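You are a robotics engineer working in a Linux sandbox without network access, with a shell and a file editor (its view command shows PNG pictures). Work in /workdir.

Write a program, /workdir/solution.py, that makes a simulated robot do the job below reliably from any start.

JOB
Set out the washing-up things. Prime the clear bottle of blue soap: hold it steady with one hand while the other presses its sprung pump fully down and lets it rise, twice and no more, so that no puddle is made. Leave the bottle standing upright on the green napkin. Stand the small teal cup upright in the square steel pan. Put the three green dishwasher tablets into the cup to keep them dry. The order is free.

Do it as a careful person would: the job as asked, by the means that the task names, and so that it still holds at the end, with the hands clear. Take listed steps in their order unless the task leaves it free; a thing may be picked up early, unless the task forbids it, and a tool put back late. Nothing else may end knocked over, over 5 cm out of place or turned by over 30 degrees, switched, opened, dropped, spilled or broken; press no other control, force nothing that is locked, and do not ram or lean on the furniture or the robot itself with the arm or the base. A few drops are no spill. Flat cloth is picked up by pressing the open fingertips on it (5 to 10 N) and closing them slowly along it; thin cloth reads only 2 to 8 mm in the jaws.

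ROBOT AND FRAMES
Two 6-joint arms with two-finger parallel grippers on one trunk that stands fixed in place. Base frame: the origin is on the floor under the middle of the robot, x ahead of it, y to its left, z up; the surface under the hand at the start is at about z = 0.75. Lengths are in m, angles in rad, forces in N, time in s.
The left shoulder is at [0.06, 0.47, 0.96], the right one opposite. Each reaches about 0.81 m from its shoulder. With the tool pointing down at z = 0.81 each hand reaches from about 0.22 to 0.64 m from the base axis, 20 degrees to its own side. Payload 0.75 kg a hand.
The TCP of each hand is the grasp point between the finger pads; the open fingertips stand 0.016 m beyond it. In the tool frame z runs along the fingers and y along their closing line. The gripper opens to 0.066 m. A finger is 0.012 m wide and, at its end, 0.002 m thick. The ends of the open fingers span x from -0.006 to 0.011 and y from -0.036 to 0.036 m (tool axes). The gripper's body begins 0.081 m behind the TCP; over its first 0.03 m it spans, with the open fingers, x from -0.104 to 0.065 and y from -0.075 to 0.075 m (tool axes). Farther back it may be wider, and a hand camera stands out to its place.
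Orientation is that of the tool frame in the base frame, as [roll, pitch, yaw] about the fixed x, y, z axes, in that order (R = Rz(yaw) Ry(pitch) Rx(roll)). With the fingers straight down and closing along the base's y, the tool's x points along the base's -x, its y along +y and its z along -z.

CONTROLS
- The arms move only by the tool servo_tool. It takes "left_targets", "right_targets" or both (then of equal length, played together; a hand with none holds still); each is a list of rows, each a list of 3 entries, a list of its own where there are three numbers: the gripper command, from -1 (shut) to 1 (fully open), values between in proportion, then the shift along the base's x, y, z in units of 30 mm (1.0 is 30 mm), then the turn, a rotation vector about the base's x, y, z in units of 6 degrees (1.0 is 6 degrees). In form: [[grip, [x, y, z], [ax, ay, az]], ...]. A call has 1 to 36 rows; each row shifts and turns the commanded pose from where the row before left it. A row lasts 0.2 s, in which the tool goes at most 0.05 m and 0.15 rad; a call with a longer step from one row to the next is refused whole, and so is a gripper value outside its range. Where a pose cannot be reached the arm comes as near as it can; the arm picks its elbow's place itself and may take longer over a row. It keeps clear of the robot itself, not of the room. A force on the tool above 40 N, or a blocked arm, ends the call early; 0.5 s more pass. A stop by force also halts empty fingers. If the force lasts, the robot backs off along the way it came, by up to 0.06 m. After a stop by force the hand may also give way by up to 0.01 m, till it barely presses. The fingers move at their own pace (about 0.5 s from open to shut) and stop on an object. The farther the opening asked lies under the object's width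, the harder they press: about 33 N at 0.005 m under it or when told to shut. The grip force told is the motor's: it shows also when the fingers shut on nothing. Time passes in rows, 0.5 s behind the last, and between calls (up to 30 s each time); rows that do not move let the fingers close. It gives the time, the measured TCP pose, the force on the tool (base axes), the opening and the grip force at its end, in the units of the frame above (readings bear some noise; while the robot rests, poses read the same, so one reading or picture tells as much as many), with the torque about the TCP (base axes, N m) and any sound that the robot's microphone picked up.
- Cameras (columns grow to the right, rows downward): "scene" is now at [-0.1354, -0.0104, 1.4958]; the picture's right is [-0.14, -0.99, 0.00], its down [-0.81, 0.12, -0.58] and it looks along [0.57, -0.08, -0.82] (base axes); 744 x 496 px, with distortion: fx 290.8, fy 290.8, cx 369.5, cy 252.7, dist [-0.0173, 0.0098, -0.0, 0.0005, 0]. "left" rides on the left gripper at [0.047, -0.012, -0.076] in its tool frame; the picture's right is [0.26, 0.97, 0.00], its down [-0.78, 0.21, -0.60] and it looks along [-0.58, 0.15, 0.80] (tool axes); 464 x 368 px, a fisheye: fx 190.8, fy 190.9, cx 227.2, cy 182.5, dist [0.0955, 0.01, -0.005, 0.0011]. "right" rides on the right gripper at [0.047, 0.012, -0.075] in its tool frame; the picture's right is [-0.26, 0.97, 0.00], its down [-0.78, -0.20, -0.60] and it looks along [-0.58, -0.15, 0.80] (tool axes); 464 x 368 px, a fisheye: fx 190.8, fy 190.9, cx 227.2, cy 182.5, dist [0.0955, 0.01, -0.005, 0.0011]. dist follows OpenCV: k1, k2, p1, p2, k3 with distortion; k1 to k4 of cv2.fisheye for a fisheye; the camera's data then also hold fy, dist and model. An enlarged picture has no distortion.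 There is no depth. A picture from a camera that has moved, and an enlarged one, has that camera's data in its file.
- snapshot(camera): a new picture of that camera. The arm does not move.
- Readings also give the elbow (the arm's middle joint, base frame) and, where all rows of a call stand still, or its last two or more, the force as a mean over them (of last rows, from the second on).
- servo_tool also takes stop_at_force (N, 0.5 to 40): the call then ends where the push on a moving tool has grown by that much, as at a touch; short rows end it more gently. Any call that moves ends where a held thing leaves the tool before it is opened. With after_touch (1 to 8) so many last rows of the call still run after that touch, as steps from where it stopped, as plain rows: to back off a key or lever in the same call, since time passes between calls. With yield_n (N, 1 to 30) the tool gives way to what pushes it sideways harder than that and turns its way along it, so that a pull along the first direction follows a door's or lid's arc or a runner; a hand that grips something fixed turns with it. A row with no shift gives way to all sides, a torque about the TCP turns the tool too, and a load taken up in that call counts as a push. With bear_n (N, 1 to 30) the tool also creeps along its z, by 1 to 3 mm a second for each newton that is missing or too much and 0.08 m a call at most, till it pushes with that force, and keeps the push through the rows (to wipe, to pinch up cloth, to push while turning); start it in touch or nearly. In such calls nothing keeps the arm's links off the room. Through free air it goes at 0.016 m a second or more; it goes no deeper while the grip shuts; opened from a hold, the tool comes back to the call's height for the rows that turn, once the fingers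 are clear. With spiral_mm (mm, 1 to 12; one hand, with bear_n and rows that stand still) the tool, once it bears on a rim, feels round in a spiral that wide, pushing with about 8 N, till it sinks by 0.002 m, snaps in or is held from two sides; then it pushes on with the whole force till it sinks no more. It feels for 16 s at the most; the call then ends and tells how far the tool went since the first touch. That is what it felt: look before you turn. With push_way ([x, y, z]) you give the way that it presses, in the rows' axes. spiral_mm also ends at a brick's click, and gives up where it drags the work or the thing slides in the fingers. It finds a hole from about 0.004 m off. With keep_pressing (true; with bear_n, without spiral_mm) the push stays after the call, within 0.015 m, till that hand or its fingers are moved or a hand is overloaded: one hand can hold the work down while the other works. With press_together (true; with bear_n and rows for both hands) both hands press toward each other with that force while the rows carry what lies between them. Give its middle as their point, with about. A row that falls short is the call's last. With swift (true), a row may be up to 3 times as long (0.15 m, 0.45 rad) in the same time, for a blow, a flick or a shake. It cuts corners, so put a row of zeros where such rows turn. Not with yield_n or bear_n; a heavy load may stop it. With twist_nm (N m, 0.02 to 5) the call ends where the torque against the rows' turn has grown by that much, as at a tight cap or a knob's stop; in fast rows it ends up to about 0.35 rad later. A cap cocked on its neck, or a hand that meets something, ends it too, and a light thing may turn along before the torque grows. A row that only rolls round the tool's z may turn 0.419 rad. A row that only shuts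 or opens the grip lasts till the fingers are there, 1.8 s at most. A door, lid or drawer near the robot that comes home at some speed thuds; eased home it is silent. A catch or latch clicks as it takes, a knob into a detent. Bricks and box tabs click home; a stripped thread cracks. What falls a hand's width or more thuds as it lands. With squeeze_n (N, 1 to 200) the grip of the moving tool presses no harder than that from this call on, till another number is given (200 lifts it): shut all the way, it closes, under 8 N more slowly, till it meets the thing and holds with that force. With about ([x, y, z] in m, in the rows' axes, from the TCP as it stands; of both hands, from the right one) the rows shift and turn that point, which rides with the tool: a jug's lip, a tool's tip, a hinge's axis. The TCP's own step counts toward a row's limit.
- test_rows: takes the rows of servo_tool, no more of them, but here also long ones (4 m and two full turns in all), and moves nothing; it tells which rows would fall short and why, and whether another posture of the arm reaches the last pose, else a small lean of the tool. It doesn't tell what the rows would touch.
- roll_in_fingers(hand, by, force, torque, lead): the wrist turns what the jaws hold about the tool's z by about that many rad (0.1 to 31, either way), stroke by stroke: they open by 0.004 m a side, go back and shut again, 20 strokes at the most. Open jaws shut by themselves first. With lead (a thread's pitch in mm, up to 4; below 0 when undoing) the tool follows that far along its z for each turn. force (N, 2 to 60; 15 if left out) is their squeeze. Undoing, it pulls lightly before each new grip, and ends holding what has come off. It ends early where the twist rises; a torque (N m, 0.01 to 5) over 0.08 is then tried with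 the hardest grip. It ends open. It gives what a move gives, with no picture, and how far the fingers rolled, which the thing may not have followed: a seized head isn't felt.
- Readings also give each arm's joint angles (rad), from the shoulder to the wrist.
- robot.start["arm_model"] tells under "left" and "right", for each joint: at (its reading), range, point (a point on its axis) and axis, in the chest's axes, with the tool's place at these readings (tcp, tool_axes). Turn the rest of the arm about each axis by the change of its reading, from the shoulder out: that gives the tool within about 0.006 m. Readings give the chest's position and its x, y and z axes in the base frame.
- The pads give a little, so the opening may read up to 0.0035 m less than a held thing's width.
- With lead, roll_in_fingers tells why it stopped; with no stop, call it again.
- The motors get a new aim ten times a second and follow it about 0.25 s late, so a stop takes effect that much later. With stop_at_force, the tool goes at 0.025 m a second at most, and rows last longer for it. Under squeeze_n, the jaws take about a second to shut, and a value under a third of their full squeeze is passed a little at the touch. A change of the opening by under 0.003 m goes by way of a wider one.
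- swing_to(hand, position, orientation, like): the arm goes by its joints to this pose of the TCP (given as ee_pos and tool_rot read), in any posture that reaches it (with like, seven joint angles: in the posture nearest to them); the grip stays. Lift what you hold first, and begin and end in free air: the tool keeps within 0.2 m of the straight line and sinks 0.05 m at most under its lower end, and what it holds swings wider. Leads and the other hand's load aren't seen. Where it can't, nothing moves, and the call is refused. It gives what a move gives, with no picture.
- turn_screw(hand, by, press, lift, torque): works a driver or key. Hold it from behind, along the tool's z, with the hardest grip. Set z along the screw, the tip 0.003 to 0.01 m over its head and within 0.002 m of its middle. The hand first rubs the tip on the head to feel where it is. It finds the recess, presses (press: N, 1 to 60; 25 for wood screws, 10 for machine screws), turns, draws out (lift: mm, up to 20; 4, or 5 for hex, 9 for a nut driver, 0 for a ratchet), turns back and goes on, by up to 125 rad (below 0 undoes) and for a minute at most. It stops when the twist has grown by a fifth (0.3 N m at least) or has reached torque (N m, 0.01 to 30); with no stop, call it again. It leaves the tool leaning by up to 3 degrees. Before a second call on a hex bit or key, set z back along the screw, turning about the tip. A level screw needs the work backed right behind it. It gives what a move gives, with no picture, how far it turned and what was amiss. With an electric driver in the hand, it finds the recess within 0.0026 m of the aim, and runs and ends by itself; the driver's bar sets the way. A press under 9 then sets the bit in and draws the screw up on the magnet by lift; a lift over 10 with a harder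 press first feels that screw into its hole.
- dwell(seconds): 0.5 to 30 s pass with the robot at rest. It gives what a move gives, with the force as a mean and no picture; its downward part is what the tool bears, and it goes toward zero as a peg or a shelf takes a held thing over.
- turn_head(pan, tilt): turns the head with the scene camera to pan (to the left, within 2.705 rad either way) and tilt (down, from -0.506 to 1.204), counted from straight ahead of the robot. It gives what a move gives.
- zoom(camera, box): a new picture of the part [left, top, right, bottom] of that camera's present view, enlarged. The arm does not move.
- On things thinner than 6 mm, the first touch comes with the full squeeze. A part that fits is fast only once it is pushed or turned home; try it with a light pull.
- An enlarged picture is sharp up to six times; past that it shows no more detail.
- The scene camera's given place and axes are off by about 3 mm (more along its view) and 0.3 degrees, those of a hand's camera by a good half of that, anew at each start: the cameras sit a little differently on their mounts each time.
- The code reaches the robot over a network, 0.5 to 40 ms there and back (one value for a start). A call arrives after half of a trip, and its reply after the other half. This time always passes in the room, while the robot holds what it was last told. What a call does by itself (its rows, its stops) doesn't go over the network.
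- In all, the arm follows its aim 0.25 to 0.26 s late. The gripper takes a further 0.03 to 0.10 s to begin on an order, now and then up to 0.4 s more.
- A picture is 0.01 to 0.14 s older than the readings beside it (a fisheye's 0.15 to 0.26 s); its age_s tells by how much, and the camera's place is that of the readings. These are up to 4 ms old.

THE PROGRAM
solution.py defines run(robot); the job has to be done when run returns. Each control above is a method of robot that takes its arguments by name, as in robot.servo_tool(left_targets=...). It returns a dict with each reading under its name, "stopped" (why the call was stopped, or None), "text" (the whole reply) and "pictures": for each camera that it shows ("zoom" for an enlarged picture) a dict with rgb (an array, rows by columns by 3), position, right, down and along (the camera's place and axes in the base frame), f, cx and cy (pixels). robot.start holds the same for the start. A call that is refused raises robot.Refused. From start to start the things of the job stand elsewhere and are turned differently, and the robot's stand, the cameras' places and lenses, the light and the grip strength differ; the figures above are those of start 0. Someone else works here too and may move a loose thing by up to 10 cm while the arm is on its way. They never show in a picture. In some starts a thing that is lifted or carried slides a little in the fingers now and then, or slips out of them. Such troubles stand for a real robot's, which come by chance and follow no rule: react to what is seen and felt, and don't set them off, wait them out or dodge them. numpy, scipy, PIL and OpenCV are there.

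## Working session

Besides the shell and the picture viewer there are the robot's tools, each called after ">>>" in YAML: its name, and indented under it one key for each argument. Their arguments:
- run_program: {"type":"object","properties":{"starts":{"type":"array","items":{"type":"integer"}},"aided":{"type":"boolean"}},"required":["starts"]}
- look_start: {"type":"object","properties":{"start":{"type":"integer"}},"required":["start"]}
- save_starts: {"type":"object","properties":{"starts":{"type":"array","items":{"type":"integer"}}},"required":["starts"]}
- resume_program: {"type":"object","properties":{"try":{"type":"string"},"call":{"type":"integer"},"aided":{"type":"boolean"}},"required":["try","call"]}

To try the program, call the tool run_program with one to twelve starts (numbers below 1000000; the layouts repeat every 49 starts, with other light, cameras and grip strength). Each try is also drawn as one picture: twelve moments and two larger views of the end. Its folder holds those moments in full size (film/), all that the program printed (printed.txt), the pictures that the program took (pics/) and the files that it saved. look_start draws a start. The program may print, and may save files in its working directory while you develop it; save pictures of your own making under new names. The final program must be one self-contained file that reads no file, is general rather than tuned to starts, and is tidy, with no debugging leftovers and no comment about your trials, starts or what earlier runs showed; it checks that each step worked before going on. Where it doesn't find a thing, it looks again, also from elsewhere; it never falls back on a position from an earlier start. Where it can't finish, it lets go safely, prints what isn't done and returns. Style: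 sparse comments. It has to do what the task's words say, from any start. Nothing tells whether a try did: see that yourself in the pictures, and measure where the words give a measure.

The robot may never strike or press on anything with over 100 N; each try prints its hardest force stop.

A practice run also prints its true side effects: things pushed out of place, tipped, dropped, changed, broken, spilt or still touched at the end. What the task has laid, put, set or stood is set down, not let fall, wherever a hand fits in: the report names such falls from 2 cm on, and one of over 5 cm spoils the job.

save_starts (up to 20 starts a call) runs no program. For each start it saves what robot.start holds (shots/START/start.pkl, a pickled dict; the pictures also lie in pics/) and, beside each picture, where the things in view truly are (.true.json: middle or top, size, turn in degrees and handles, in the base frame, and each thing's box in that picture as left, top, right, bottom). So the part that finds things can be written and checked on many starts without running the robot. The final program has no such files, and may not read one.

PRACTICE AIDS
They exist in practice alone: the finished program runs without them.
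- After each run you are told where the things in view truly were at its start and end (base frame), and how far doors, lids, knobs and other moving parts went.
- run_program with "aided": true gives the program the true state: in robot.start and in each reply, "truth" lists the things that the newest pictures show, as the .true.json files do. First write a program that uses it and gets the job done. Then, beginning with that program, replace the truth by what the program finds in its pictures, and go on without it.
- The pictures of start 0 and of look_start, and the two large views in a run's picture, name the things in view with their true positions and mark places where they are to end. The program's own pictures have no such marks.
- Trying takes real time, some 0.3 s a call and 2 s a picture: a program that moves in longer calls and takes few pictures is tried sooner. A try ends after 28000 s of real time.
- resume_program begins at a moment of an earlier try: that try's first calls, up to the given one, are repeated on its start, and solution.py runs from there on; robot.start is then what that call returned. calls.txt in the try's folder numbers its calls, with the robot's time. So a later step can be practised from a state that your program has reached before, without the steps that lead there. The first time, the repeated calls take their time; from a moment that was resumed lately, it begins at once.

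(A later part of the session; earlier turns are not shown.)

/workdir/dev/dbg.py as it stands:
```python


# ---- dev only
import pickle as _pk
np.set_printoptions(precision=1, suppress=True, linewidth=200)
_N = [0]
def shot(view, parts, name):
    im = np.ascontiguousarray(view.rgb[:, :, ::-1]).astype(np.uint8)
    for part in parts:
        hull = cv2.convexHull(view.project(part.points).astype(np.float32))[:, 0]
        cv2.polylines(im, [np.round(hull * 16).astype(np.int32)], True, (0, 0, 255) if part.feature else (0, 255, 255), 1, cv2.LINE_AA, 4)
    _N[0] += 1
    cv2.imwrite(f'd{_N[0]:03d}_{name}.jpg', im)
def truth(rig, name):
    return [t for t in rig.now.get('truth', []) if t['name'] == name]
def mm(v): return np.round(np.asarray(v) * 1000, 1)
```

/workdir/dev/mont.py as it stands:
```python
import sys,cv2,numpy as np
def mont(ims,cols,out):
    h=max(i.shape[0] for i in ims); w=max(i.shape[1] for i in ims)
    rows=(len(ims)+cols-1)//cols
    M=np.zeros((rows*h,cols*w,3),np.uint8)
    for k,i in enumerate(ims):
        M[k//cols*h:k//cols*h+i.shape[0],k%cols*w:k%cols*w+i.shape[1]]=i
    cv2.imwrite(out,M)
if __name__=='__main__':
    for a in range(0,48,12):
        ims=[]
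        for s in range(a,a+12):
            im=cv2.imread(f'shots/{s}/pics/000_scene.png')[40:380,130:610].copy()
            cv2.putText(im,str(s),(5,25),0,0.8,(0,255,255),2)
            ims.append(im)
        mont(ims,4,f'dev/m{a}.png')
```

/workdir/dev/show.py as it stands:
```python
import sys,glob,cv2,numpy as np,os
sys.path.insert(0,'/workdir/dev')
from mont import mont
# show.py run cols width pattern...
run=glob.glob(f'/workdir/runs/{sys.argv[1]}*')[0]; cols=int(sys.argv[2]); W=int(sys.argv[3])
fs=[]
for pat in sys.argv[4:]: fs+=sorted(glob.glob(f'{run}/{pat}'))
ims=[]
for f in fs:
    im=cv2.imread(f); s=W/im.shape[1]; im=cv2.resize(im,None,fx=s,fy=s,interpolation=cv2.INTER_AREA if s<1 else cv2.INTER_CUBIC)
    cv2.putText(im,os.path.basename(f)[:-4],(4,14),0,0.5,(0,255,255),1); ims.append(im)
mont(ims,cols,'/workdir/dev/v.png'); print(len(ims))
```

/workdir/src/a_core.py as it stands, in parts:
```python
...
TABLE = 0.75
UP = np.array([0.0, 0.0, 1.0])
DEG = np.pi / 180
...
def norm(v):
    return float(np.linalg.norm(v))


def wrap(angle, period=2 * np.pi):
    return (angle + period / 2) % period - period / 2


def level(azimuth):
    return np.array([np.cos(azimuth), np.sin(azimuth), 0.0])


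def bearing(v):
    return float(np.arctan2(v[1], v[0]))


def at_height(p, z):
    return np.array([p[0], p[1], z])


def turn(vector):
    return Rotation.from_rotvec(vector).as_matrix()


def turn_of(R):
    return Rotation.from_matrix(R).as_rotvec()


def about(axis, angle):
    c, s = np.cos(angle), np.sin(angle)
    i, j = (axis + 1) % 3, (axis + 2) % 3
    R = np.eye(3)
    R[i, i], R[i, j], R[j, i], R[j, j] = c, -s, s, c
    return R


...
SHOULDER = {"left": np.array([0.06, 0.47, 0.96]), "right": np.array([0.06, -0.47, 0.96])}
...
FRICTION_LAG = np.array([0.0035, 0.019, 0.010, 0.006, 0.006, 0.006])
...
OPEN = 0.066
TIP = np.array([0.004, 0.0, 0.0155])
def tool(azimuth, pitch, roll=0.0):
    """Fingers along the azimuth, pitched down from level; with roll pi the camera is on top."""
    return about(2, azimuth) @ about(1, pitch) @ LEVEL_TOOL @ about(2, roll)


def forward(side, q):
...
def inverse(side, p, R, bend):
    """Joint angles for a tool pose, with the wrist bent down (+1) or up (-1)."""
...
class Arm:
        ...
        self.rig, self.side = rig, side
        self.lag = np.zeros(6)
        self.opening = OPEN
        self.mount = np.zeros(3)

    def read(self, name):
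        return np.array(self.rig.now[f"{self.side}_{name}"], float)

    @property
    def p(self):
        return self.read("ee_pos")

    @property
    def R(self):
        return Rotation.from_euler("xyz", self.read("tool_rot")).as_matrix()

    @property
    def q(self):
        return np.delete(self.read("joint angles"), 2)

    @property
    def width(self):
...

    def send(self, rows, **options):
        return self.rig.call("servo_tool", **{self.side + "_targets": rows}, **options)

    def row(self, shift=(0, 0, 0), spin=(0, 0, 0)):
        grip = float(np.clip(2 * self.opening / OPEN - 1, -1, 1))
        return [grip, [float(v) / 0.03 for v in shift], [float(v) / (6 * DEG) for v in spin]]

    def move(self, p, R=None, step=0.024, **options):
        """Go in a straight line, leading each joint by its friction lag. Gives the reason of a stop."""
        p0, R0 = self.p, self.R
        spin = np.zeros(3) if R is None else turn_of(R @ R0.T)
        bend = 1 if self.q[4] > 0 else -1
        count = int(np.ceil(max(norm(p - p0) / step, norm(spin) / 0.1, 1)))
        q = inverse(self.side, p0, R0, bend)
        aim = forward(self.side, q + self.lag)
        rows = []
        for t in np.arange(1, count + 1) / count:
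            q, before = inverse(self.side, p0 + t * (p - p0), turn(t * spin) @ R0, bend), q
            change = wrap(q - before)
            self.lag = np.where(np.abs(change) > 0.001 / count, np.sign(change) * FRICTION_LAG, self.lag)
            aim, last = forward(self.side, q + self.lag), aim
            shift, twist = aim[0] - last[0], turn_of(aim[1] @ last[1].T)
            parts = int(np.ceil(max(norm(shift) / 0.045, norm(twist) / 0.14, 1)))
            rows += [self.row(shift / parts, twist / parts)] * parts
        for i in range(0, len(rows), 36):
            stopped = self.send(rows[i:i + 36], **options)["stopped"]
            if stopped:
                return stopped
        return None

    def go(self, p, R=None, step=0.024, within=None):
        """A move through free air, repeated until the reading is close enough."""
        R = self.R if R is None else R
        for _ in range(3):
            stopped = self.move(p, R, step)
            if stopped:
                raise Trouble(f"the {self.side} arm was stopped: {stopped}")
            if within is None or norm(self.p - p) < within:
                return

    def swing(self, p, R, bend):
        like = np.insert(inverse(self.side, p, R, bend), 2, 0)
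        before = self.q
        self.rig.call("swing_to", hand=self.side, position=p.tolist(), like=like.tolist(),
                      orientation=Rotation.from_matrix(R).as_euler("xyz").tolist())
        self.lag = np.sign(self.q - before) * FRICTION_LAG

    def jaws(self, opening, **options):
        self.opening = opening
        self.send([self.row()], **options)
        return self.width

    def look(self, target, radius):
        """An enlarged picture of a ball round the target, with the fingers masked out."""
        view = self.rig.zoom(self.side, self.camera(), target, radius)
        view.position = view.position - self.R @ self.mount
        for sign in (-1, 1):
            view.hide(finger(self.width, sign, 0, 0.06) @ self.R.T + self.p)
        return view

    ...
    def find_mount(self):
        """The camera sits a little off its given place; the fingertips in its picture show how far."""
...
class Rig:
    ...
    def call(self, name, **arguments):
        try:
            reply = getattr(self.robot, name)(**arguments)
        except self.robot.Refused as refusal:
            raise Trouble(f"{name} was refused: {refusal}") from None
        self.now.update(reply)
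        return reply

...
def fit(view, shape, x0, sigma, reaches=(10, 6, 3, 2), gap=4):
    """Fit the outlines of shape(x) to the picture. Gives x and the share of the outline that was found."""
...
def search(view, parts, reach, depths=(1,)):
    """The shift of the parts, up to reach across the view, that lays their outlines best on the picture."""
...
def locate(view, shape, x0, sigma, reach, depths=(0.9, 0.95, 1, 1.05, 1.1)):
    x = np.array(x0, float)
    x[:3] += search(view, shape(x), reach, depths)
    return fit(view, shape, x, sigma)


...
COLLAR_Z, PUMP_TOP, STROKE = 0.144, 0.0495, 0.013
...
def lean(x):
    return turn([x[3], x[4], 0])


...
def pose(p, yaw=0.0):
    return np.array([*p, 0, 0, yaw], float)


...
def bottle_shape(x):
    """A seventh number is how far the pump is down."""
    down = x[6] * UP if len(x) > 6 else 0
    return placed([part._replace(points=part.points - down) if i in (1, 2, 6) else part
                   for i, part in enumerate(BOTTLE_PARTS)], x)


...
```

View /workdir/dev/v.png

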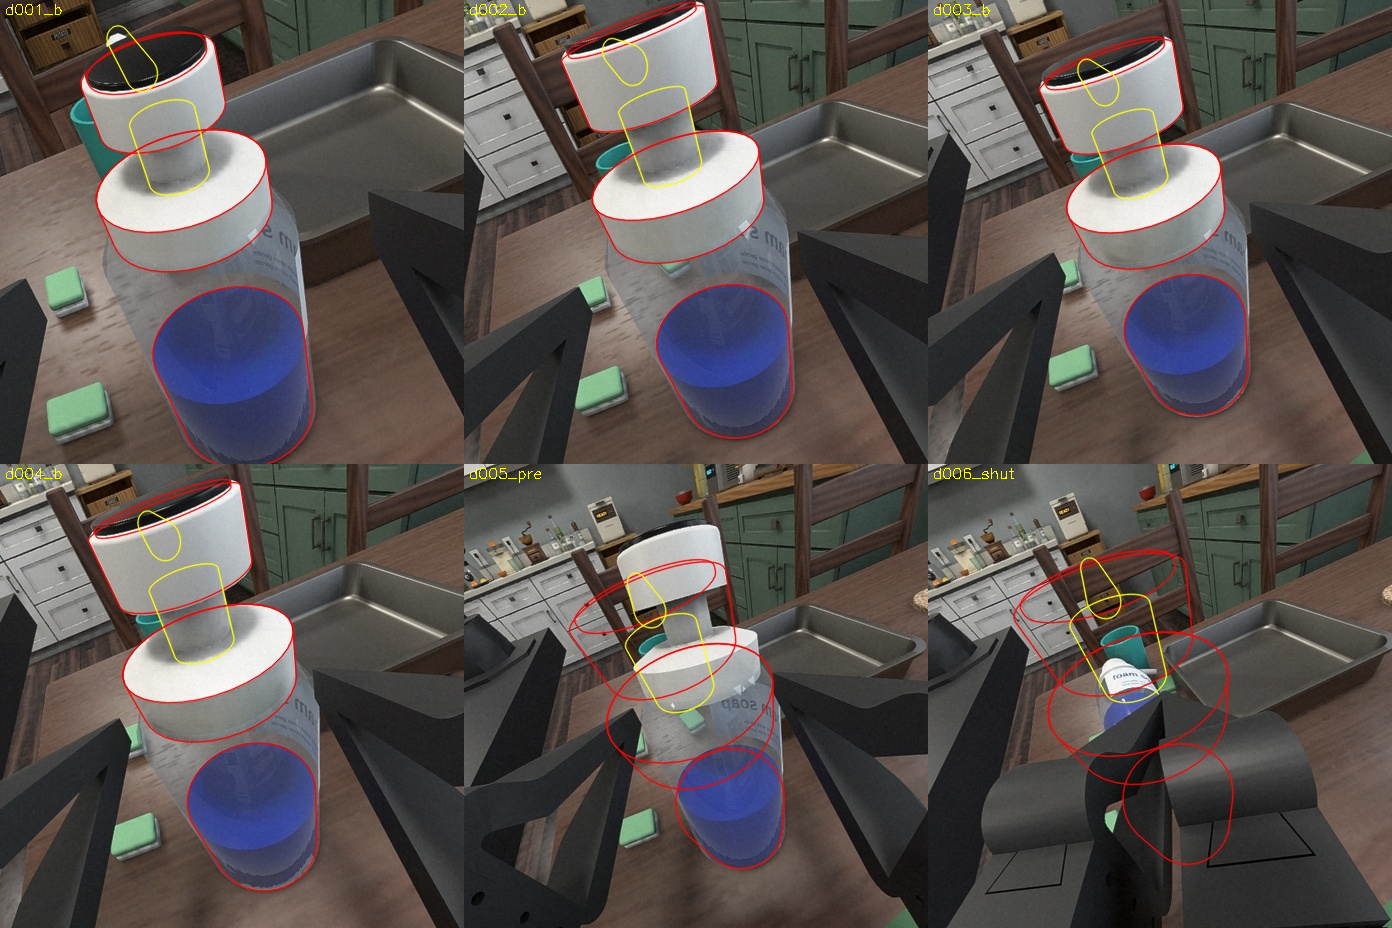

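View /workdir/runs/009_start0/film.png

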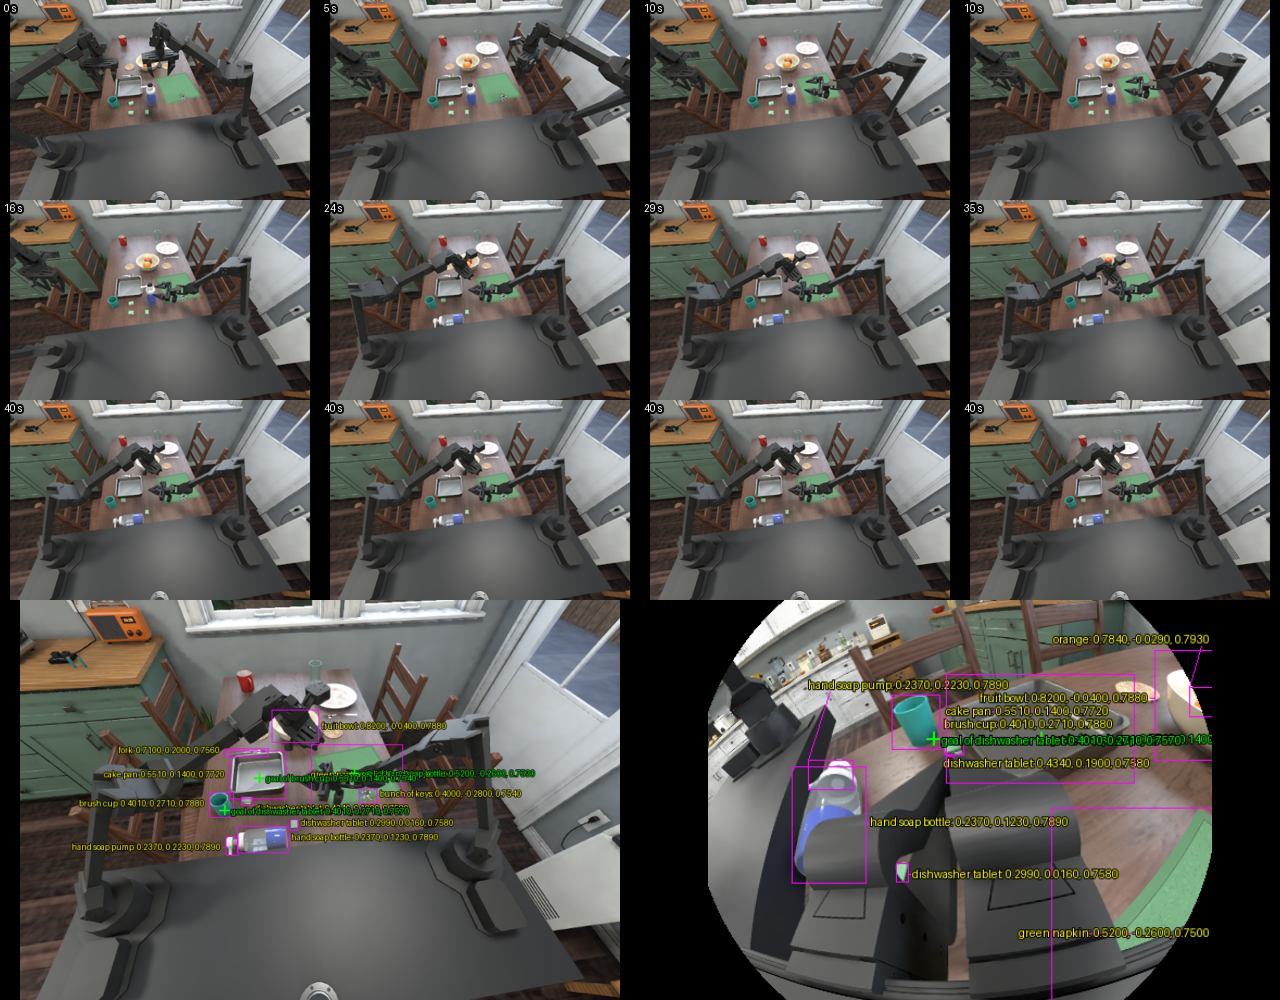

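```bash
cd /workdir; cat > dev/e6.py <<'EOF'
def run(robot):
    rig = Rig(robot); L, Rr = rig.left, rig.right
    t = truth(rig, 'hand soap bottle')[0]
    print(t, truth(rig, 'hand soap pump'))
    B = pose(at_height(t['centre'], TABLE + COLLAR_Z), t['yaw'] * DEG - np.pi / 2)
    Rr.go(np.array([0.30, -0.3, 1.1]), tool(0.6, np.pi / 2))
    L.go(np.array([0.28, 0.40, 1.1]), tool(-0.3, np.pi / 2))
    Rr.find_mount(); L.find_mount(); print('mount', mm(Rr.mount), mm(L.mount))
    az = bearing(B[:3] - SHOULDER['right']) + 20 * DEG
    R = tool(az, 20 * DEG, np.pi); u = level(az)
    Rr.swing(B[:3] - 0.16 * u + 0.13 * UP, R, -1)
    x = B.copy(); Rw = R
    def tb():
        return [(t['centre'], t.get('tilt'), t['yaw']) for t in truth(rig, 'hand soap bottle')]
    def rel(x):
        return mm((x[:3] - Rr.p) @ Rr.R @ R.T @ about(2, az))
    for d, dz in ((0.11, 0.06), (0.06, 0.03), (0.03, 0.026), (0.005, 0.026), (0.005, 0.022)):
        goal = x[:3] - d * u + dz * UP
        Rr.go(goal, Rw, within=0.002)
        print('go err', mm(Rr.p - goal), turn_of(Rr.R @ Rw.T) / DEG)
        v = Rr.look(x[:3] - 0.02 * UP, 0.085)
        x, q = locate(v, bottle_shape, x, [.01, .01, .01, .07, .07, 1e-4], 0.025)
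        Rw = lean(x) @ R
        print('bottle', mm(x[:3] - B[:3]), x[3:5] / DEG, q, 'rel', rel(x), tb()); shot(v, bottle_shape(x), 'b')
    for dz in np.arange(0.018, -0.013, -0.003):
        goal = x[:3] - 0.005 * u + dz * UP
        st = Rr.move(goal, Rw)
        v = Rr.look(x[:3] - 0.02 * UP, 0.085)
        x, q = fit(v, bottle_shape, x, [.01, .01, .01, .07, .07, 1e-4], (20, 10, 6, 3, 2))
        print(mm(dz), st, 'err', mm(Rr.p - goal), 'F', Rr.read('force'), 'bottle', mm(x[:3] - B[:3]), x[3:5] / DEG, round(q, 2), 'rel', rel(x), tb()); shot(v, bottle_shape(x), 'dn')
EOF
cat src/a_core.py dev/dbg.py dev/e6.py > solution.py
```

```text
(no output)
```

>>> run_program:
  starts: [0]
  aided: true

```text
start 0: the program ran to its end; ended at 28 s after 40 calls; force stops 3, the hardest at 40 N; side effects: none; picture: runs/010_start0/film.png
truly, at the start (base frame, m): hand soap bottle middle [0.389, -0.027, 0.828], turned 178.0 degrees; hand soap pump middle [0.389, -0.023, 0.928], slid to -0.0 (shut 0.0, open 0.013); green napkin middle [0.52, -0.26, 0.75], its own corners [[0.647, -0.091, 0.75], [0.35, -0.133, 0.75], [0.392, -0.43, 0.75], [0.689, -0.388, 0.75]], 100% lying open; brush cup middle [0.4, 0.25, 0.788], turned 180.0 degrees; cakepan top [0.55, 0.14, 0.754], turned 180.0 degrees; dishwasher tablet middle [0.396, 0.129, 0.758], turned -81.0 degrees; dishwasher tablet middle [0.312, 0.131, 0.758], turned -93.0 degrees; dishwasher tablet middle [0.299, 0.016, 0.758], turned -5.0 degrees; cake pan middle [0.55, 0.14, 0.772], turned 180.0 degrees; bunch of keys middle [0.4, -0.28, 0.754], turned -150.0 degrees
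truly, at the end (base frame, m): hand soap bottle middle [0.389, -0.026, 0.829], turned 177.0 degrees; hand soap pump middle [0.39, -0.021, 0.929], slid to -0.0 (shut 0.0, open 0.013); green napkin middle [0.52, -0.26, 0.75], its own corners [[0.647, -0.091, 0.75], [0.35, -0.133, 0.75], [0.392, -0.43, 0.75], [0.689, -0.388, 0.75]], 100% lying open; brush cup middle [0.4, 0.25, 0.788], turned 180.0 degrees; cakepan top [0.55, 0.14, 0.754], turned 180.0 degrees; dishwasher tablet middle [0.396, 0.129, 0.758], turned -81.0 degrees; dishwasher tablet middle [0.312, 0.131, 0.758], turned -93.0 degrees; dishwasher tablet middle [0.299, 0.016, 0.758], turned -5.0 degrees; cake pan middle [0.55, 0.14, 0.772], turned 180.0 degrees; bunch of keys middle [0.4, -0.28, 0.754], turned -150.0 degrees; orange middle [0.784, -0.029, 0.793], turned -180.0 degrees; fork middle [0.71, 0.2, 0.756], turned 180.0 degrees; fruit bowl middle [0.82, -0.04, 0.788], turned 180.0 degrees
truly, parts that move: hand soap pump slides from 0 (shut) to 13 (open) mm: -0 at the start, -0 to -0 on the way, -0 at the end
.8328981723237598 rel [ 35.2  -1.6 -29.7] [([0.389, -0.027, 0.828], 0, 178.0)]
go err [-1.4 -0.3 -0. ] [-0.3 -0.5  0.3]
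bottle [-7.5  5.3  3.2] [1.1 1. ] 0.8188775510204082 rel [  5.3  -1.8 -25. ] [([0.389, -0.027, 0.828], 0, 178.0)]
go err [0.6 0.1 0.2] [-0.1  0.1  0. ]
bottle [-7.3  1.9  2.7] [1.4 1.2] 0.7952755905511811 rel [  1.3  -1.2 -22.7] [([0.389, -0.027, 0.828], 0, 178.0)]
18.0 None err [-0.2  0.5  3.7] F [1.4 3.9 8.1] bottle [-7.7  1.5  3.9] [1.5 1. ] 0.81 rel [  3.5  -0.6 -20.6] [([0.389, -0.027, 0.828], 0, 178.0)]
15.0 None err [ 0.  -0.1  5.6] F [-6.4 -4.3 12. ] bottle [-7.7  2.1  4.2] [1.4 1.1] 0.8 rel [  5.   -0.3 -20.4] [([0.389, -0.027, 0.828], 0, 178.0)]
12.0 None err [3.1 4.1 8.2] F [ -8.8 -12.3  16. ] bottle [-7.1  3.6  4.1] [1.3 1. ] 0.81 rel [  1.1   1.  -20.4] [([0.389, -0.026, 0.829], 1, 178.0)]
9.0 None err [ 2.   2.1 11. ] F [ 4.   2.3 22.7] bottle [-7.7  3.1  4.2] [1.  1.1] 0.82 rel [  0.9   1.3 -20. ] [([0.389, -0.027, 0.829], 0, 178.0)]
6.0 None err [ 2.8  2.4 13.8] F [ 6.3  0.9 28.2] bottle [-7.6  3.   4. ] [1.2 1.1] 0.81 rel [  0.8   1.4 -20.1] [([0.389, -0.027, 0.829], 0, 178.0)]
3.0 stopped in row 1 (right hand): the force on the tool passed its limit at 40 N (the readings are from after the stop); the commanded pose is now the measured one err [ 2.7  2.2 17.3] F [-1.9 -2.9 -1.1] bottle [-7.5  2.5  4.1] [1.2 1.1] 0.82 rel [  0.7   1.1 -20.3] [([0.389, -0.027, 0.829], 0, 178.0)]
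0.0 None err [ 3.2  3.8 20.5] F [ 2.4  0.1 11.4] bottle [-7.1  3.6  4.3] [1.4 1.2] 0.82 rel [  0.3   1.4 -20.4] [([0.389, -0.026, 0.829], 0, 177.0)]
-3.0 None err [ 2.8  2.  22.7] F [-10.   -2.9  25.3] bottle [-7.3  2.7  3.8] [1.3 1.1] 0.81 rel [  0.1   1.5 -20.3] [([0.389, -0.027, 0.828], 0, 178.0)]
-6.0 stopped in row 2 (right hand): the force on the tool passed its limit at 40 N (the readings are from after the stop); the commanded pose is now the measured one err [ 3.1  3.4 26.6] F [-2.5 -2.5 -0.3] bottle [-7.3  3.1  4.1] [1.1 1.1] 0.82 rel [ -0.1   1.4 -20.4] [([0.389, -0.026, 0.829], 0, 178.0)]
-9.0 None err [ 3.5  3.8 29.7] F [ 1.2 -0.3 16.7] bottle [-7.6  3.6  4.7] [1.6 1. ] 0.81 rel [ -1.    2.  -20.1] [([0.389, -0.026, 0.829], 0, 177.0)]
-12.0 stopped in row 2 (right hand): the force on the tool passed its limit at 40 N (the readings are from after the stop); the commanded pose is now the measured one err [ 4.3  3.4 32.1] F [-0.5 -1.2  0. ] bottle [-6.9  3.5  4.4] [1.1 1.2] 0.82 rel [ -1.1   1.8 -20.5] [([0.389, -0.026, 0.829], 0, 177.0)]
```

```bash
cd /workdir; head -5 runs/010_start0/printed.txt | cut -c1-900; python3 dev/show.py 010 3 464 'd00[4-6]*.jpg' 'd009*' 'd01[03]*'
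```

```text
{'name': 'hand soap bottle', 'centre': [0.389, -0.027, 0.828], 'size': [0.078, 0.078, 0.157], 'yaw': 178.0, 'tilt': 0, 'foot_top_z': [0.75, 0.907]} [{'name': 'hand soap pump', 'centre': [0.389, -0.023, 0.928], 'handles': [[0.389, -0.027, 0.944]], 'moves': 'slides', 'axis': [0.0, 0.0, -1.0], 'now': -0.0, 'shut_open': [0.0, 0.013]}]
mount [-1.2 -1.2  2.3] [-0.7 -0.4  0.4]
go err [-0.4  0.9 -0.5] [-0.   0.3 -0.1]
bottle [-10.9   3.6   7.4] [1.2 1.2] 0.8 rel [109.6  10.7 -52. ] [([0.389, -0.027, 0.828], 0, 178.0)]
go err [ 0.7 -0.5 -0.7] [-0.5  0.2 -0.2]
6
```

View /workdir/dev/v.png

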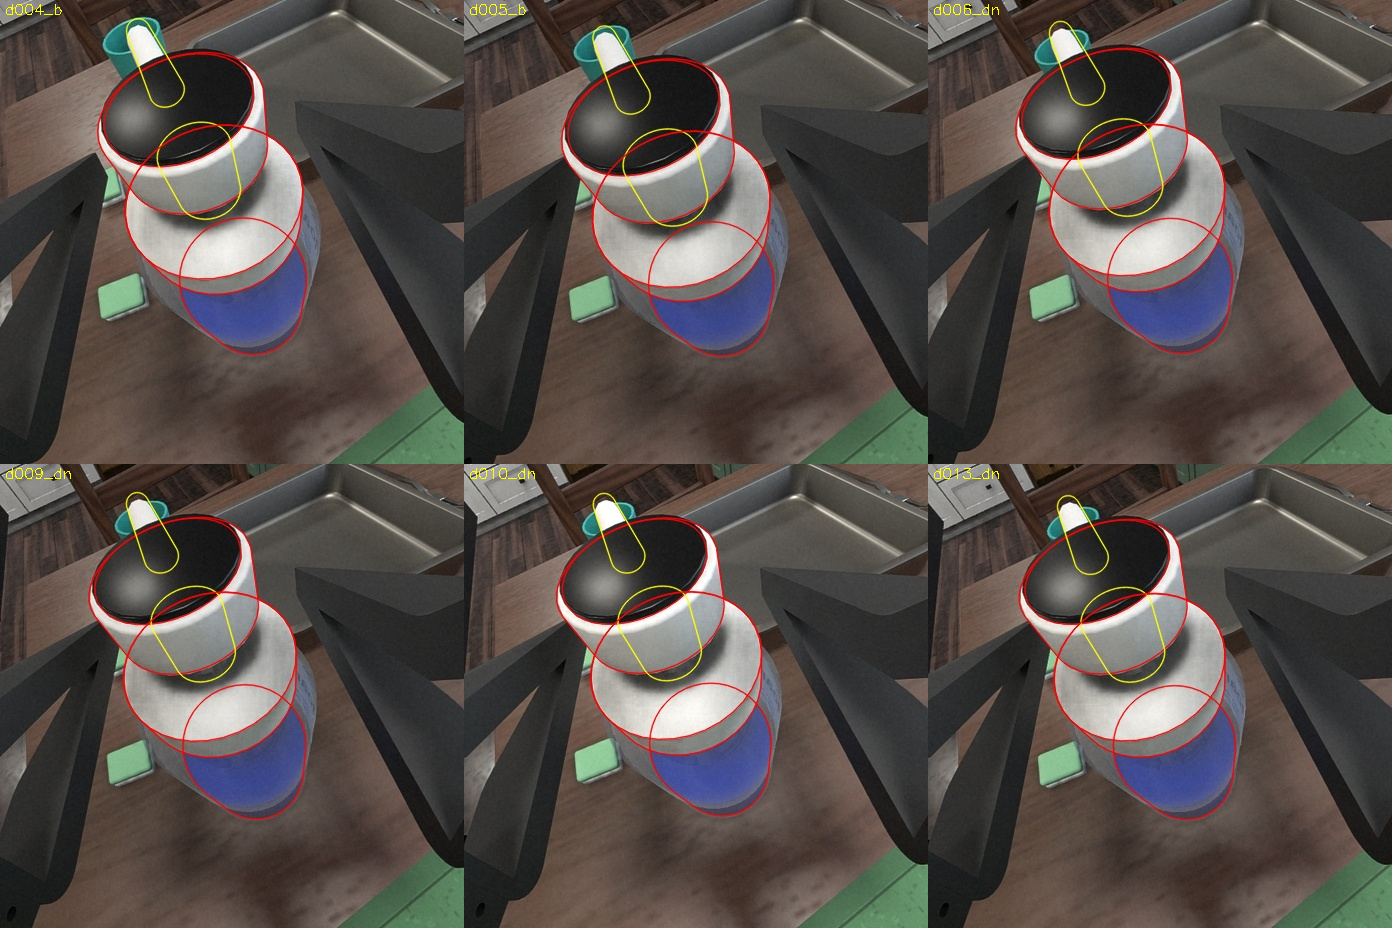

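```bash
cd /workdir; cat > dev/e7.py <<'EOF'
def run(robot):
    rig = Rig(robot); L, Rr = rig.left, rig.right
    t = truth(rig, 'hand soap bottle')[0]
    B = pose(at_height(t['centre'], TABLE + COLLAR_Z), t['yaw'] * DEG - np.pi / 2)
    Rr.go(np.array([0.30, -0.3, 1.1]), tool(0.6, np.pi / 2))
    L.go(np.array([0.28, 0.40, 1.1]), tool(-0.3, np.pi / 2))
    Rr.find_mount(); print('mount', mm(Rr.mount))
    az = bearing(B[:3] - SHOULDER['right']) + 20 * DEG
    R = tool(az, 45 * DEG, np.pi); u = level(az)
    Rr.swing(B[:3] - 0.12 * u + 0.13 * UP, R, 1 if 0 else -1)
    print(Rr.q)
    x = B.copy(); Rw = R
    LOW = np.array([-0.0006, 0, 0.0155])
    def tb():
        return [(t['centre'], t.get('tilt'), t['yaw']) for t in truth(rig, 'hand soap bottle')]
    def rel(x):
        return mm((Rr.p + Rr.R @ LOW - x[:3]) @ lean(x) @ about(2, az))
    def see(x):
        v = Rr.look(x[:3] - 0.02 * UP, 0.085)
        x, q = locate(v, bottle_shape, x, [.01, .01, .01, .07, .07, 1e-4], 0.015)
        shot(v, bottle_shape(x), 'b')
        return x, q
    Rr.go(x[:3] - 0.06 * u + 0.06 * UP, Rw); x, q = see(x)
    for s in (0.03, 0.024, 0.02, 0.016, 0.011, 0.0):
        Rw = lean(x) @ R
        Rr.go(x[:3] - s * u + 0.03 * UP - Rw @ LOW, Rw, within=0.002); x, q = see(x)
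        Rr.move(x[:3] - s * u + 0.022 * UP - Rw @ LOW, Rw)
        f0 = Rr.read('force')
        st = Rr.send([Rr.row([0, 0, -0.003])] * 17, stop_at_force=7)['stopped']
        y, q = see(x)
        print('s', mm(s), 'tip rel', rel(y), 'before-frame', rel(x), (st or '')[:30], 'dF', Rr.read('force') - f0, 'lean', (y - x)[3:5] / DEG, round(q, 2), tb())
        Rr.send([Rr.row([0, 0, 0.012])] * 3); Rr.lag[:] = 0
EOF
cat src/a_core.py dev/dbg.py dev/e7.py > solution.py
```

```text
(no output)
```

>>> run_program:
  starts: [0]
  aided: true

```text
start 0: the program ran to its end; ended at 49 s after 50 calls; force stops 0; side effects: none; picture: runs/011_start0/film.png
truly, at the start (base frame, m): hand soap bottle middle [0.389, -0.027, 0.828], turned 178.0 degrees; hand soap pump middle [0.389, -0.023, 0.928], slid to -0.0 (shut 0.0, open 0.013); green napkin middle [0.52, -0.26, 0.75], its own corners [[0.647, -0.091, 0.75], [0.35, -0.133, 0.75], [0.392, -0.43, 0.75], [0.689, -0.388, 0.75]], 100% lying open; brush cup middle [0.4, 0.25, 0.788], turned 180.0 degrees; cakepan top [0.55, 0.14, 0.754], turned 180.0 degrees; dishwasher tablet middle [0.396, 0.129, 0.758], turned -81.0 degrees; dishwasher tablet middle [0.312, 0.131, 0.758], turned -93.0 degrees; dishwasher tablet middle [0.299, 0.016, 0.758], turned -5.0 degrees; cake pan middle [0.55, 0.14, 0.772], turned 180.0 degrees; bunch of keys middle [0.4, -0.28, 0.754], turned -150.0 degrees
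truly, at the end (base frame, m): hand soap bottle middle [0.391, -0.025, 0.828], turned 175.0 degrees; hand soap pump middle [0.391, -0.021, 0.928], slid to -0.0 (shut 0.0, open 0.013); green napkin middle [0.52, -0.26, 0.75], its own corners [[0.647, -0.091, 0.75], [0.35, -0.133, 0.75], [0.392, -0.43, 0.75], [0.689, -0.388, 0.75]], 100% lying open; brush cup middle [0.4, 0.25, 0.788], turned 180.0 degrees; cakepan top [0.55, 0.14, 0.754], turned 180.0 degrees; dishwasher tablet middle [0.396, 0.129, 0.758], turned -81.0 degrees; dishwasher tablet middle [0.312, 0.131, 0.758], turned -93.0 degrees; dishwasher tablet middle [0.299, 0.016, 0.758], turned -5.0 degrees; cake pan middle [0.55, 0.14, 0.772], turned 180.0 degrees; bunch of keys middle [0.4, -0.28, 0.754], turned -150.0 degrees; orange middle [0.784, -0.029, 0.793], turned -180.0 degrees; fork middle [0.71, 0.2, 0.756], turned 180.0 degrees
truly, parts that move: hand soap pump slides from 0 (shut) to 13 (open) mm: -0 at the start, -0 to -0 on the way, -0 at the end
mount [-1.2 -1.2  2.3]
[ 0.6 -0.1  2.  -2.4 -0.7 -1.1]
s 30.0 tip rel [-31.7  -1.  -30.1] before-frame [-30.6  -1.7 -28.6]  dF [-0.9  0.  -0.1] lean [0.1 0.1] 0.91 [([0.389, -0.027, 0.828], 0, 178.0)]
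s 24.0 tip rel [-28.1   2.   -0.5] before-frame [-23.3  -0.6   5.2] stopped in row 9 (right hand): dF [ -5.3  -2.4 -10.7] lean [ 1.2 -0.2] 0.67 [([0.391, -0.025, 0.828], 0, 176.0)]
s 20.0 tip rel [-14.3  -3.   12.9] before-frame [-14.7  -3.   14.8] stopped in row 7 (right hand): dF [ 9.3 11.  -5. ] lean [0.7 0. ] 0.69 [([0.391, -0.025, 0.829], 0, 176.0)]
s 16.0 tip rel [-14.   -3.4  13. ] before-frame [-13.   -1.9  15.3] stopped in row 11 (right hand) dF [-5.8 -4.  -6.4] lean [0.6 0. ] 0.72 [([0.391, -0.025, 0.828], 0, 177.0)]
s 11.0 tip rel [-7.  -1.5 12.6] before-frame [-6.6 -1.1 14.5] stopped in row 8 (right hand): dF [-6.9 -4.1 -8. ] lean [1.  0.4] 0.72 [([0.391, -0.025, 0.828], 0, 176.0)]
s 0.0 tip rel [-0.2  2.5 12.9] before-frame [ 1.5  1.6 18.8] stopped in row 6 (right hand): dF [-6.2 -3.2 -7.7] lean [ 0.6 -0.6] 0.76 [([0.391, -0.025, 0.828], 0, 175.0)]
```

```bash
cd /workdir; cat > dev/e8.py <<'EOF'
def run(robot):
    rig = Rig(robot); L, Rr = rig.left, rig.right
    t = truth(rig, 'hand soap bottle')[0]
    B = pose(at_height(t['centre'], TABLE + COLLAR_Z), t['yaw'] * DEG - np.pi / 2)
    Rr.go(np.array([0.30, -0.3, 1.1]), tool(0.6, np.pi / 2))
    L.go(np.array([0.28, 0.40, 1.1]), tool(-0.3, np.pi / 2))
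    Rr.find_mount(); print('mount', mm(Rr.mount))
    x = B.copy()
    def tb():
        return [(t['centre'], t.get('tilt'), t['yaw']) for t in truth(rig, 'hand soap bottle')], [t['now'] for t in truth(rig, 'hand soap pump')]
    def rel(x):
        return mm((Rr.p + Rr.R @ TIP - x[:3]) @ lean(x) @ about(2, x[5]))
    def see(x):
        v = Rr.look(x[:3] - 0.0 * UP, 0.085)
        x, q = locate(v, bottle_shape, x, [.01, .01, .01, .07, .07, 1e-4], 0.015)
        shot(v, bottle_shape(x), 'b')
        return x, q
    for daz, h, s in ((0, 0.04, 0), (0, 0.028, 0), (0, 0.017, 0), (0, 0.033, 0.03), (0, 0.033, 0.045), (-45, 0.033, 0), (-90, 0.033, 0)):
        az = B[5] + daz * DEG
        R = tool(az, 90 * DEG); n = level(B[5])
        Rr.go(x[:3] + s * n + 0.07 * UP - R @ TIP, R, within=0.002); x, q = see(x); Rw = lean(x) @ R
        if daz == -90:
            Rr.jaws(0.0)
            for s in (0.06, 0.045, 0.035):
                Rr.go(x[:3] + s * n + 0.06 * UP - Rw @ TIP, Rw, within=0.002); x, q = see(x)
                st = Rr.send([Rr.row([0, 0, -0.003])] * 13, stop_at_force=5)['stopped']
                y, q = see(x)
                print('nozzle', mm(s), rel(y), (st or '')[:20], tb())
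                Rr.send([Rr.row([0, 0, 0.012])] * 4); Rr.lag[:] = 0
            break
        st = Rr.move(x[:3] + s * n + h * UP - Rw @ TIP, Rw, step=0.01)
        y, q = see(x)
        w = Rr.jaws(0.0, squeeze_n=5)
        z, q = see(y)
        print(daz, mm(h), mm(s), st, 'rel', rel(y), 'w', mm(w), rig.now['right_gripper_force'], 'after', rel(z), round(q, 2), tb())
        Rr.jaws(OPEN)
        Rr.go(Rr.p + (0.07 - h) * UP)
    Rr.jaws(OPEN, squeeze_n=200)
    R = tool(B[5], 90 * DEG)
    Rr.go(x[:3] + 0.07 * UP - R @ TIP, R, within=0.002); x, q = see(x); Rw = lean(x) @ R
    Rr.move(x[:3] + 0.02 * UP - Rw @ TIP, Rw, step=0.01)
    print('w', mm(Rr.jaws(0.0)), rig.now['right_gripper_force'], Rr.read('force'))
    x, q = see(x); print(rel(x), tb())
    for dz in (0.005, 0.005, 0.01, 0.01, -0.01, -0.005):
        g = Rr.p + dz * UP; Rr.move(g)
        x, q = see(x); print(mm(dz), mm(Rr.p - g), rel(x), x[3:5] / DEG, Rr.read('force'), tb())
EOF
cat src/a_core.py dev/dbg.py dev/e8.py > solution.py
```

```text
(no output)
```

>>> run_program:
  starts: [0]
  aided: true

```text
start 0: the program ran to its end; ended at 101 s after 103 calls; force stops 0; side effects: hand soap pump is still touched; picture: runs/012_start0/film.png
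truly, at the start (base frame, m): hand soap bottle middle [0.389, -0.027, 0.828], turned 178.0 degrees; hand soap pump middle [0.389, -0.023, 0.928], slid to -0.0 (shut 0.0, open 0.013); green napkin middle [0.52, -0.26, 0.75], its own corners [[0.647, -0.091, 0.75], [0.35, -0.133, 0.75], [0.392, -0.43, 0.75], [0.689, -0.388, 0.75]], 100% lying open; brush cup middle [0.4, 0.25, 0.788], turned 180.0 degrees; cakepan top [0.55, 0.14, 0.754], turned 180.0 degrees; dishwasher tablet middle [0.396, 0.129, 0.758], turned -81.0 degrees; dishwasher tablet middle [0.312, 0.131, 0.758], turned -93.0 degrees; dishwasher tablet middle [0.299, 0.016, 0.758], turned -5.0 degrees; cake pan middle [0.55, 0.14, 0.772], turned 180.0 degrees; bunch of keys middle [0.4, -0.28, 0.754], turned -150.0 degrees
truly, at the end (base frame, m): hand soap bottle middle [0.387, -0.024, 0.84], turned 174.0 degrees; hand soap pump middle [0.389, -0.019, 0.94], slid to -0.0 (shut 0.0, open 0.013); green napkin middle [0.52, -0.26, 0.75], its own corners [[0.647, -0.091, 0.75], [0.35, -0.133, 0.75], [0.392, -0.43, 0.75], [0.689, -0.388, 0.75]], 100% lying open; brush cup middle [0.4, 0.25, 0.788], turned 180.0 degrees; cakepan top [0.55, 0.14, 0.754], turned 180.0 degrees; dishwasher tablet middle [0.396, 0.129, 0.758], turned -81.0 degrees; dishwasher tablet middle [0.312, 0.131, 0.758], turned -93.0 degrees; dishwasher tablet middle [0.299, 0.016, 0.758], turned -5.0 degrees; cake pan middle [0.55, 0.14, 0.772], turned 180.0 degrees; bunch of keys middle [0.4, -0.28, 0.754], turned -150.0 degrees; fork middle [0.71, 0.2, 0.756], turned 180.0 degrees; orange middle [0.784, -0.029, 0.793], turned -180.0 degrees
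truly, parts that move: hand soap pump slides from 0 (shut) to 13 (open) mm: -0 at the start, -0 to 4.1 on the way, -0 at the end
mount [-1.  -1.2  2.4]
0 40.0 0 None rel [-0.9 -0.5 34.6] w 40.9 7.0 after [-1.9 -0.2 32.1] 0.88 ([([0.389, -0.027, 0.829], 0, 178.0)], [-0.0])
0 28.0 0 None rel [-0.8 -1.4 22.3] w 41.3 5.6 after [ 0.  -0.5 19.1] 0.89 ([([0.389, -0.028, 0.829], 1, 178.0)], [-0.0])
0 17.0 0 None rel [-1.7  0.4 14. ] w 37.9 6.6 after [-2.  -0.2 12.4] 0.89 ([([0.389, -0.028, 0.829], 0, 178.0)], [-0.0])
0 33.0 30.0 None rel [31.5 -0.6 43.3] w 0.0 18.8 after [33.5 -1.6 42.2] 0.96 ([([0.388, -0.028, 0.829], 0, 179.0)], [0.0002])
0 33.0 45.0 None rel [34.2  4.  17.8] w 5.8 14.4 after [34.5  0.9 15.9] 0.89 ([([0.386, -0.027, 0.829], 0, -179.0)], [0.0005])
-45 33.0 0 None rel [-0.6 -1.1 22.5] w 40.9 5.9 after [-0.1 -0.4 20.1] 0.89 ([([0.387, -0.027, 0.829], 0, -179.0)], [-0.0])
nozzle 60.0 [38.1 15.1 46.3] stopped in row 3 (ri ([([0.386, -0.027, 0.828], 0, 180.0)], [-0.0])
nozzle 45.0 [30.6 14.  44.8] stopped in row 4 (ri ([([0.388, -0.024, 0.828], 0, 175.0)], [-0.0])
nozzle 35.0 [23.2  5.9 53.4] stopped in row 2 (ri ([([0.388, -0.024, 0.828], 0, 175.0)], [-0.0])
w 38.4 32.9 [21.4 28.2  3.1]
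[-0.4 -0.7 16.2] ([([0.388, -0.023, 0.829], 0, 174.0)], [-0.0])
5.0 [-0.2  0.2  7.4] [-0.5 -0.2 16. ] [ 1.1 -1.2] [ -9.7 -13.6 -10.9] ([([0.388, -0.022, 0.841], 0, 174.0)], [-0.0])
5.0 [-0.4 -1.1 -4. ] [-0.6 -0.5 16.4] [ 0.8 -1. ] [-20.1 -29.  -10. ] ([([0.387, -0.024, 0.842], 0, 174.0)], [-0.0])
10.0 [ 0.2  0.4 -0.2] [-0.4 -0.4 16.1] [ 0.9 -1. ] [-21.  -29.4 -11. ] ([([0.388, -0.024, 0.852], 0, 174.0)], [-0.0])
10.0 [ 0.   0.  -1.2] [-0.5 -0.1 16.3] [ 0.7 -0.9] [-20.7 -29.1 -11.4] ([([0.388, -0.024, 0.861], 0, 174.0)], [-0.0])
-10.0 [ 0.7  0.6 -1.2] [-0.4 -0.3 16.3] [ 0.5 -1. ] [19.9 27.6  3.7] ([([0.388, -0.023, 0.849], 1, 174.0)], [-0.0])
-5.0 [-0.3 -0.5 -4.2] [-0.4 -0.6 16.1] [ 0.3 -0.8] [22.3 28.9  1.5] ([([0.387, -0.024, 0.84], 1, 174.0)], [-0.0])
```

```bash
cd /workdir; python3 - <<'EOF'
s=open('src/a_core.py').read()
old=s[s.index("    def send(self, rows"):s.index("    def row(self")]
new='''    def send(self, rows, **options):
        """Play rows, and keep track of where each joint stands within its friction play."""
        before = self.q
        p, R = forward(self.side, before + self.lag)
        for _, shift, spin in rows:
            p, R = p + 0.03 * np.array(shift), turn(6 * DEG * np.array(spin)) @ R
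        stopped = self.rig.call("servo_tool", **{self.side + "_targets": rows}, **options)["stopped"]
        play = wrap(inverse(self.side, p, R, self.bend) - self.q)
        self.lag = np.zeros(6) if stopped else np.clip(play, -FRICTION_LAG, FRICTION_LAG)
        return stopped

'''
s=s.replace(old,new)
s=s.replace('''    @property
    def width(self):''','''    @property
    def bend(self):
        return 1 if self.q[4] > 0 else -1

    @property
    def width(self):''')
old=s[s.index("    def move(self"):s.index("    def go(self")]
new='''    def move(self, p, R=None, step=0.024, **options):
        """Go in a straight line, leading each joint by its friction lag. Gives the reason of a stop."""
        p0, R0 = self.p, self.R
        spin = np.zeros(3) if R is None else turn_of(R @ R0.T)
        count = int(np.ceil(max(norm(p - p0) / step, norm(spin) / 0.1, 1)))
        q, lag = inverse(self.side, p0, R0, self.bend), self.lag
        aim = forward(self.side, q + lag)
        rows = []
        for t in np.arange(1, count + 1) / count:
            q, before = inverse(self.side, p0 + t * (p - p0), turn(t * spin) @ R0, self.bend), q
            change = wrap(q - before)
            lag = np.where(np.abs(change) > 0.002 / count, np.sign(change) * FRICTION_LAG, lag)
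            aim, last = forward(self.side, q + lag), aim
            shift, twist = aim[0] - last[0], turn_of(aim[1] @ last[1].T)
            parts = int(np.ceil(max(norm(shift) / 0.045, norm(twist) / 0.14, 1)))
            rows += [self.row(shift / parts, twist / parts)] * parts
        for i in range(0, len(rows), 36):
            stopped = self.send(rows[i:i + 36], **options)
            if stopped:
                return stopped
        return None

'''
s=s.replace(old,new)
open('src/a_core.py','w').write(s)
EOF
cat > dev/e9.py <<'EOF'
def run(robot):
    rig = Rig(robot); L, Rr = rig.left, rig.right
    t = truth(rig, 'hand soap bottle')[0]
    B = pose(at_height(t['centre'], TABLE + COLLAR_Z), t['yaw'] * DEG - np.pi / 2)
    Rr.go(np.array([0.30, -0.3, 1.1]), tool(0.6, np.pi / 2))
    L.go(np.array([0.28, 0.40, 1.1]), tool(-0.3, np.pi / 2))
    Rr.find_mount(); L.find_mount(); print('mount', mm(Rr.mount), mm(L.mount))
    az = bearing(B[:3] - SHOULDER['right']) + 20 * DEG
    R = tool(az, 10 * DEG, np.pi); u = level(az)
    Rr.swing(B[:3] - 0.16 * u + 0.13 * UP, R, -1)
    x = B.copy(); Rw = R
    def tb():
        return [(t['centre'], t.get('tilt'), t['yaw']) for t in truth(rig, 'hand soap bottle')], [t['now'] for t in truth(rig, 'hand soap pump')]
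    def rel(x):
        return mm((Rr.p + Rr.R @ TIP - x[:3]) @ lean(x) @ about(2, az))
    def see(x, tag='b'):
        v = Rr.look(x[:3] - 0.02 * UP, 0.085)
        x = x[:6].copy(); x[:3] += search(v, bottle_shape(x), 0.02, (0.95, 1, 1.05))
        x, q = fit(v, bottle_shape, np.r_[x, 0], [.01, .01, .01, .07, .07, 1e-4, 0.01], (20, 10, 6, 3, 2))
        shot(v, bottle_shape(x), tag)
        print(tag, 'rel', rel(x), 'lean', x[3:5] / DEG, 'pump', mm(x[6]), round(q, 2), 'w', mm(Rr.width), rig.now['right_gripper_force'], tb())
        return x
    for s, dz in ((0.1, 0.04), (0.06, -0.005), (0.04, -0.005), (0.029, -0.005), (0.0215, -0.005)):
        goal = x[:3] - s * u + dz * UP - Rw @ TIP
        Rr.move(goal, Rw)
        print('go err', mm(Rr.p - goal), turn_of(Rr.R @ Rw.T) / DEG)
        x = see(x)
        if s > 0.035: Rw = lean(x) @ R
    for w in (0.063, 0.06, 0.057):
        Rr.jaws(w); x = see(x, 'shut')
    rig.call('dwell', seconds=5); x = see(x, 'dwell')
    L.jaws(0.0)
    azl = bearing(B[:3] - SHOULDER['left']); R = tool(azl, 60 * DEG)
    y = B.copy()
    for dz in (0.07, 0.03, 0.012):
        goal = y[:3] + (PUMP_TOP + dz) * UP - R @ TIP
        L.move(goal, R)
        v = L.look(y[:3] + 0.02 * UP, 0.07)
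        y, q = locate(v, bottle_shape, y, [.01, .01, .01, .07, .07, 1e-4], 0.025)
        print('left sees', mm(L.p - goal), mm(y[:3] - B[:3]), y[3:5] / DEG, q); shot(v, bottle_shape(y), 'l')
    top = y[:3] + PUMP_TOP * UP - R @ TIP
    L.move(top + 0.004 * UP, R)
    for i in range(9):
        st = L.send([L.row([0, 0, -0.003])])
        print(i, mm(L.p - top), L.read('force'), Rr.read('force'), st)
        x = see(x, 'press')
    v = L.look(y[:3] + 0.02 * UP, 0.07); shot(v, bottle_shape(np.r_[y, 0.013]), 'l')
    L.send([L.row([0, 0, 0.01])] * 7)
    print(mm(L.p - top), L.read('force'))
    x = see(x, 'up')
    rig.call('snapshot', camera='scene')
EOF
cat src/a_core.py dev/dbg.py dev/e9.py > solution.py
```

```text
(no output)
```

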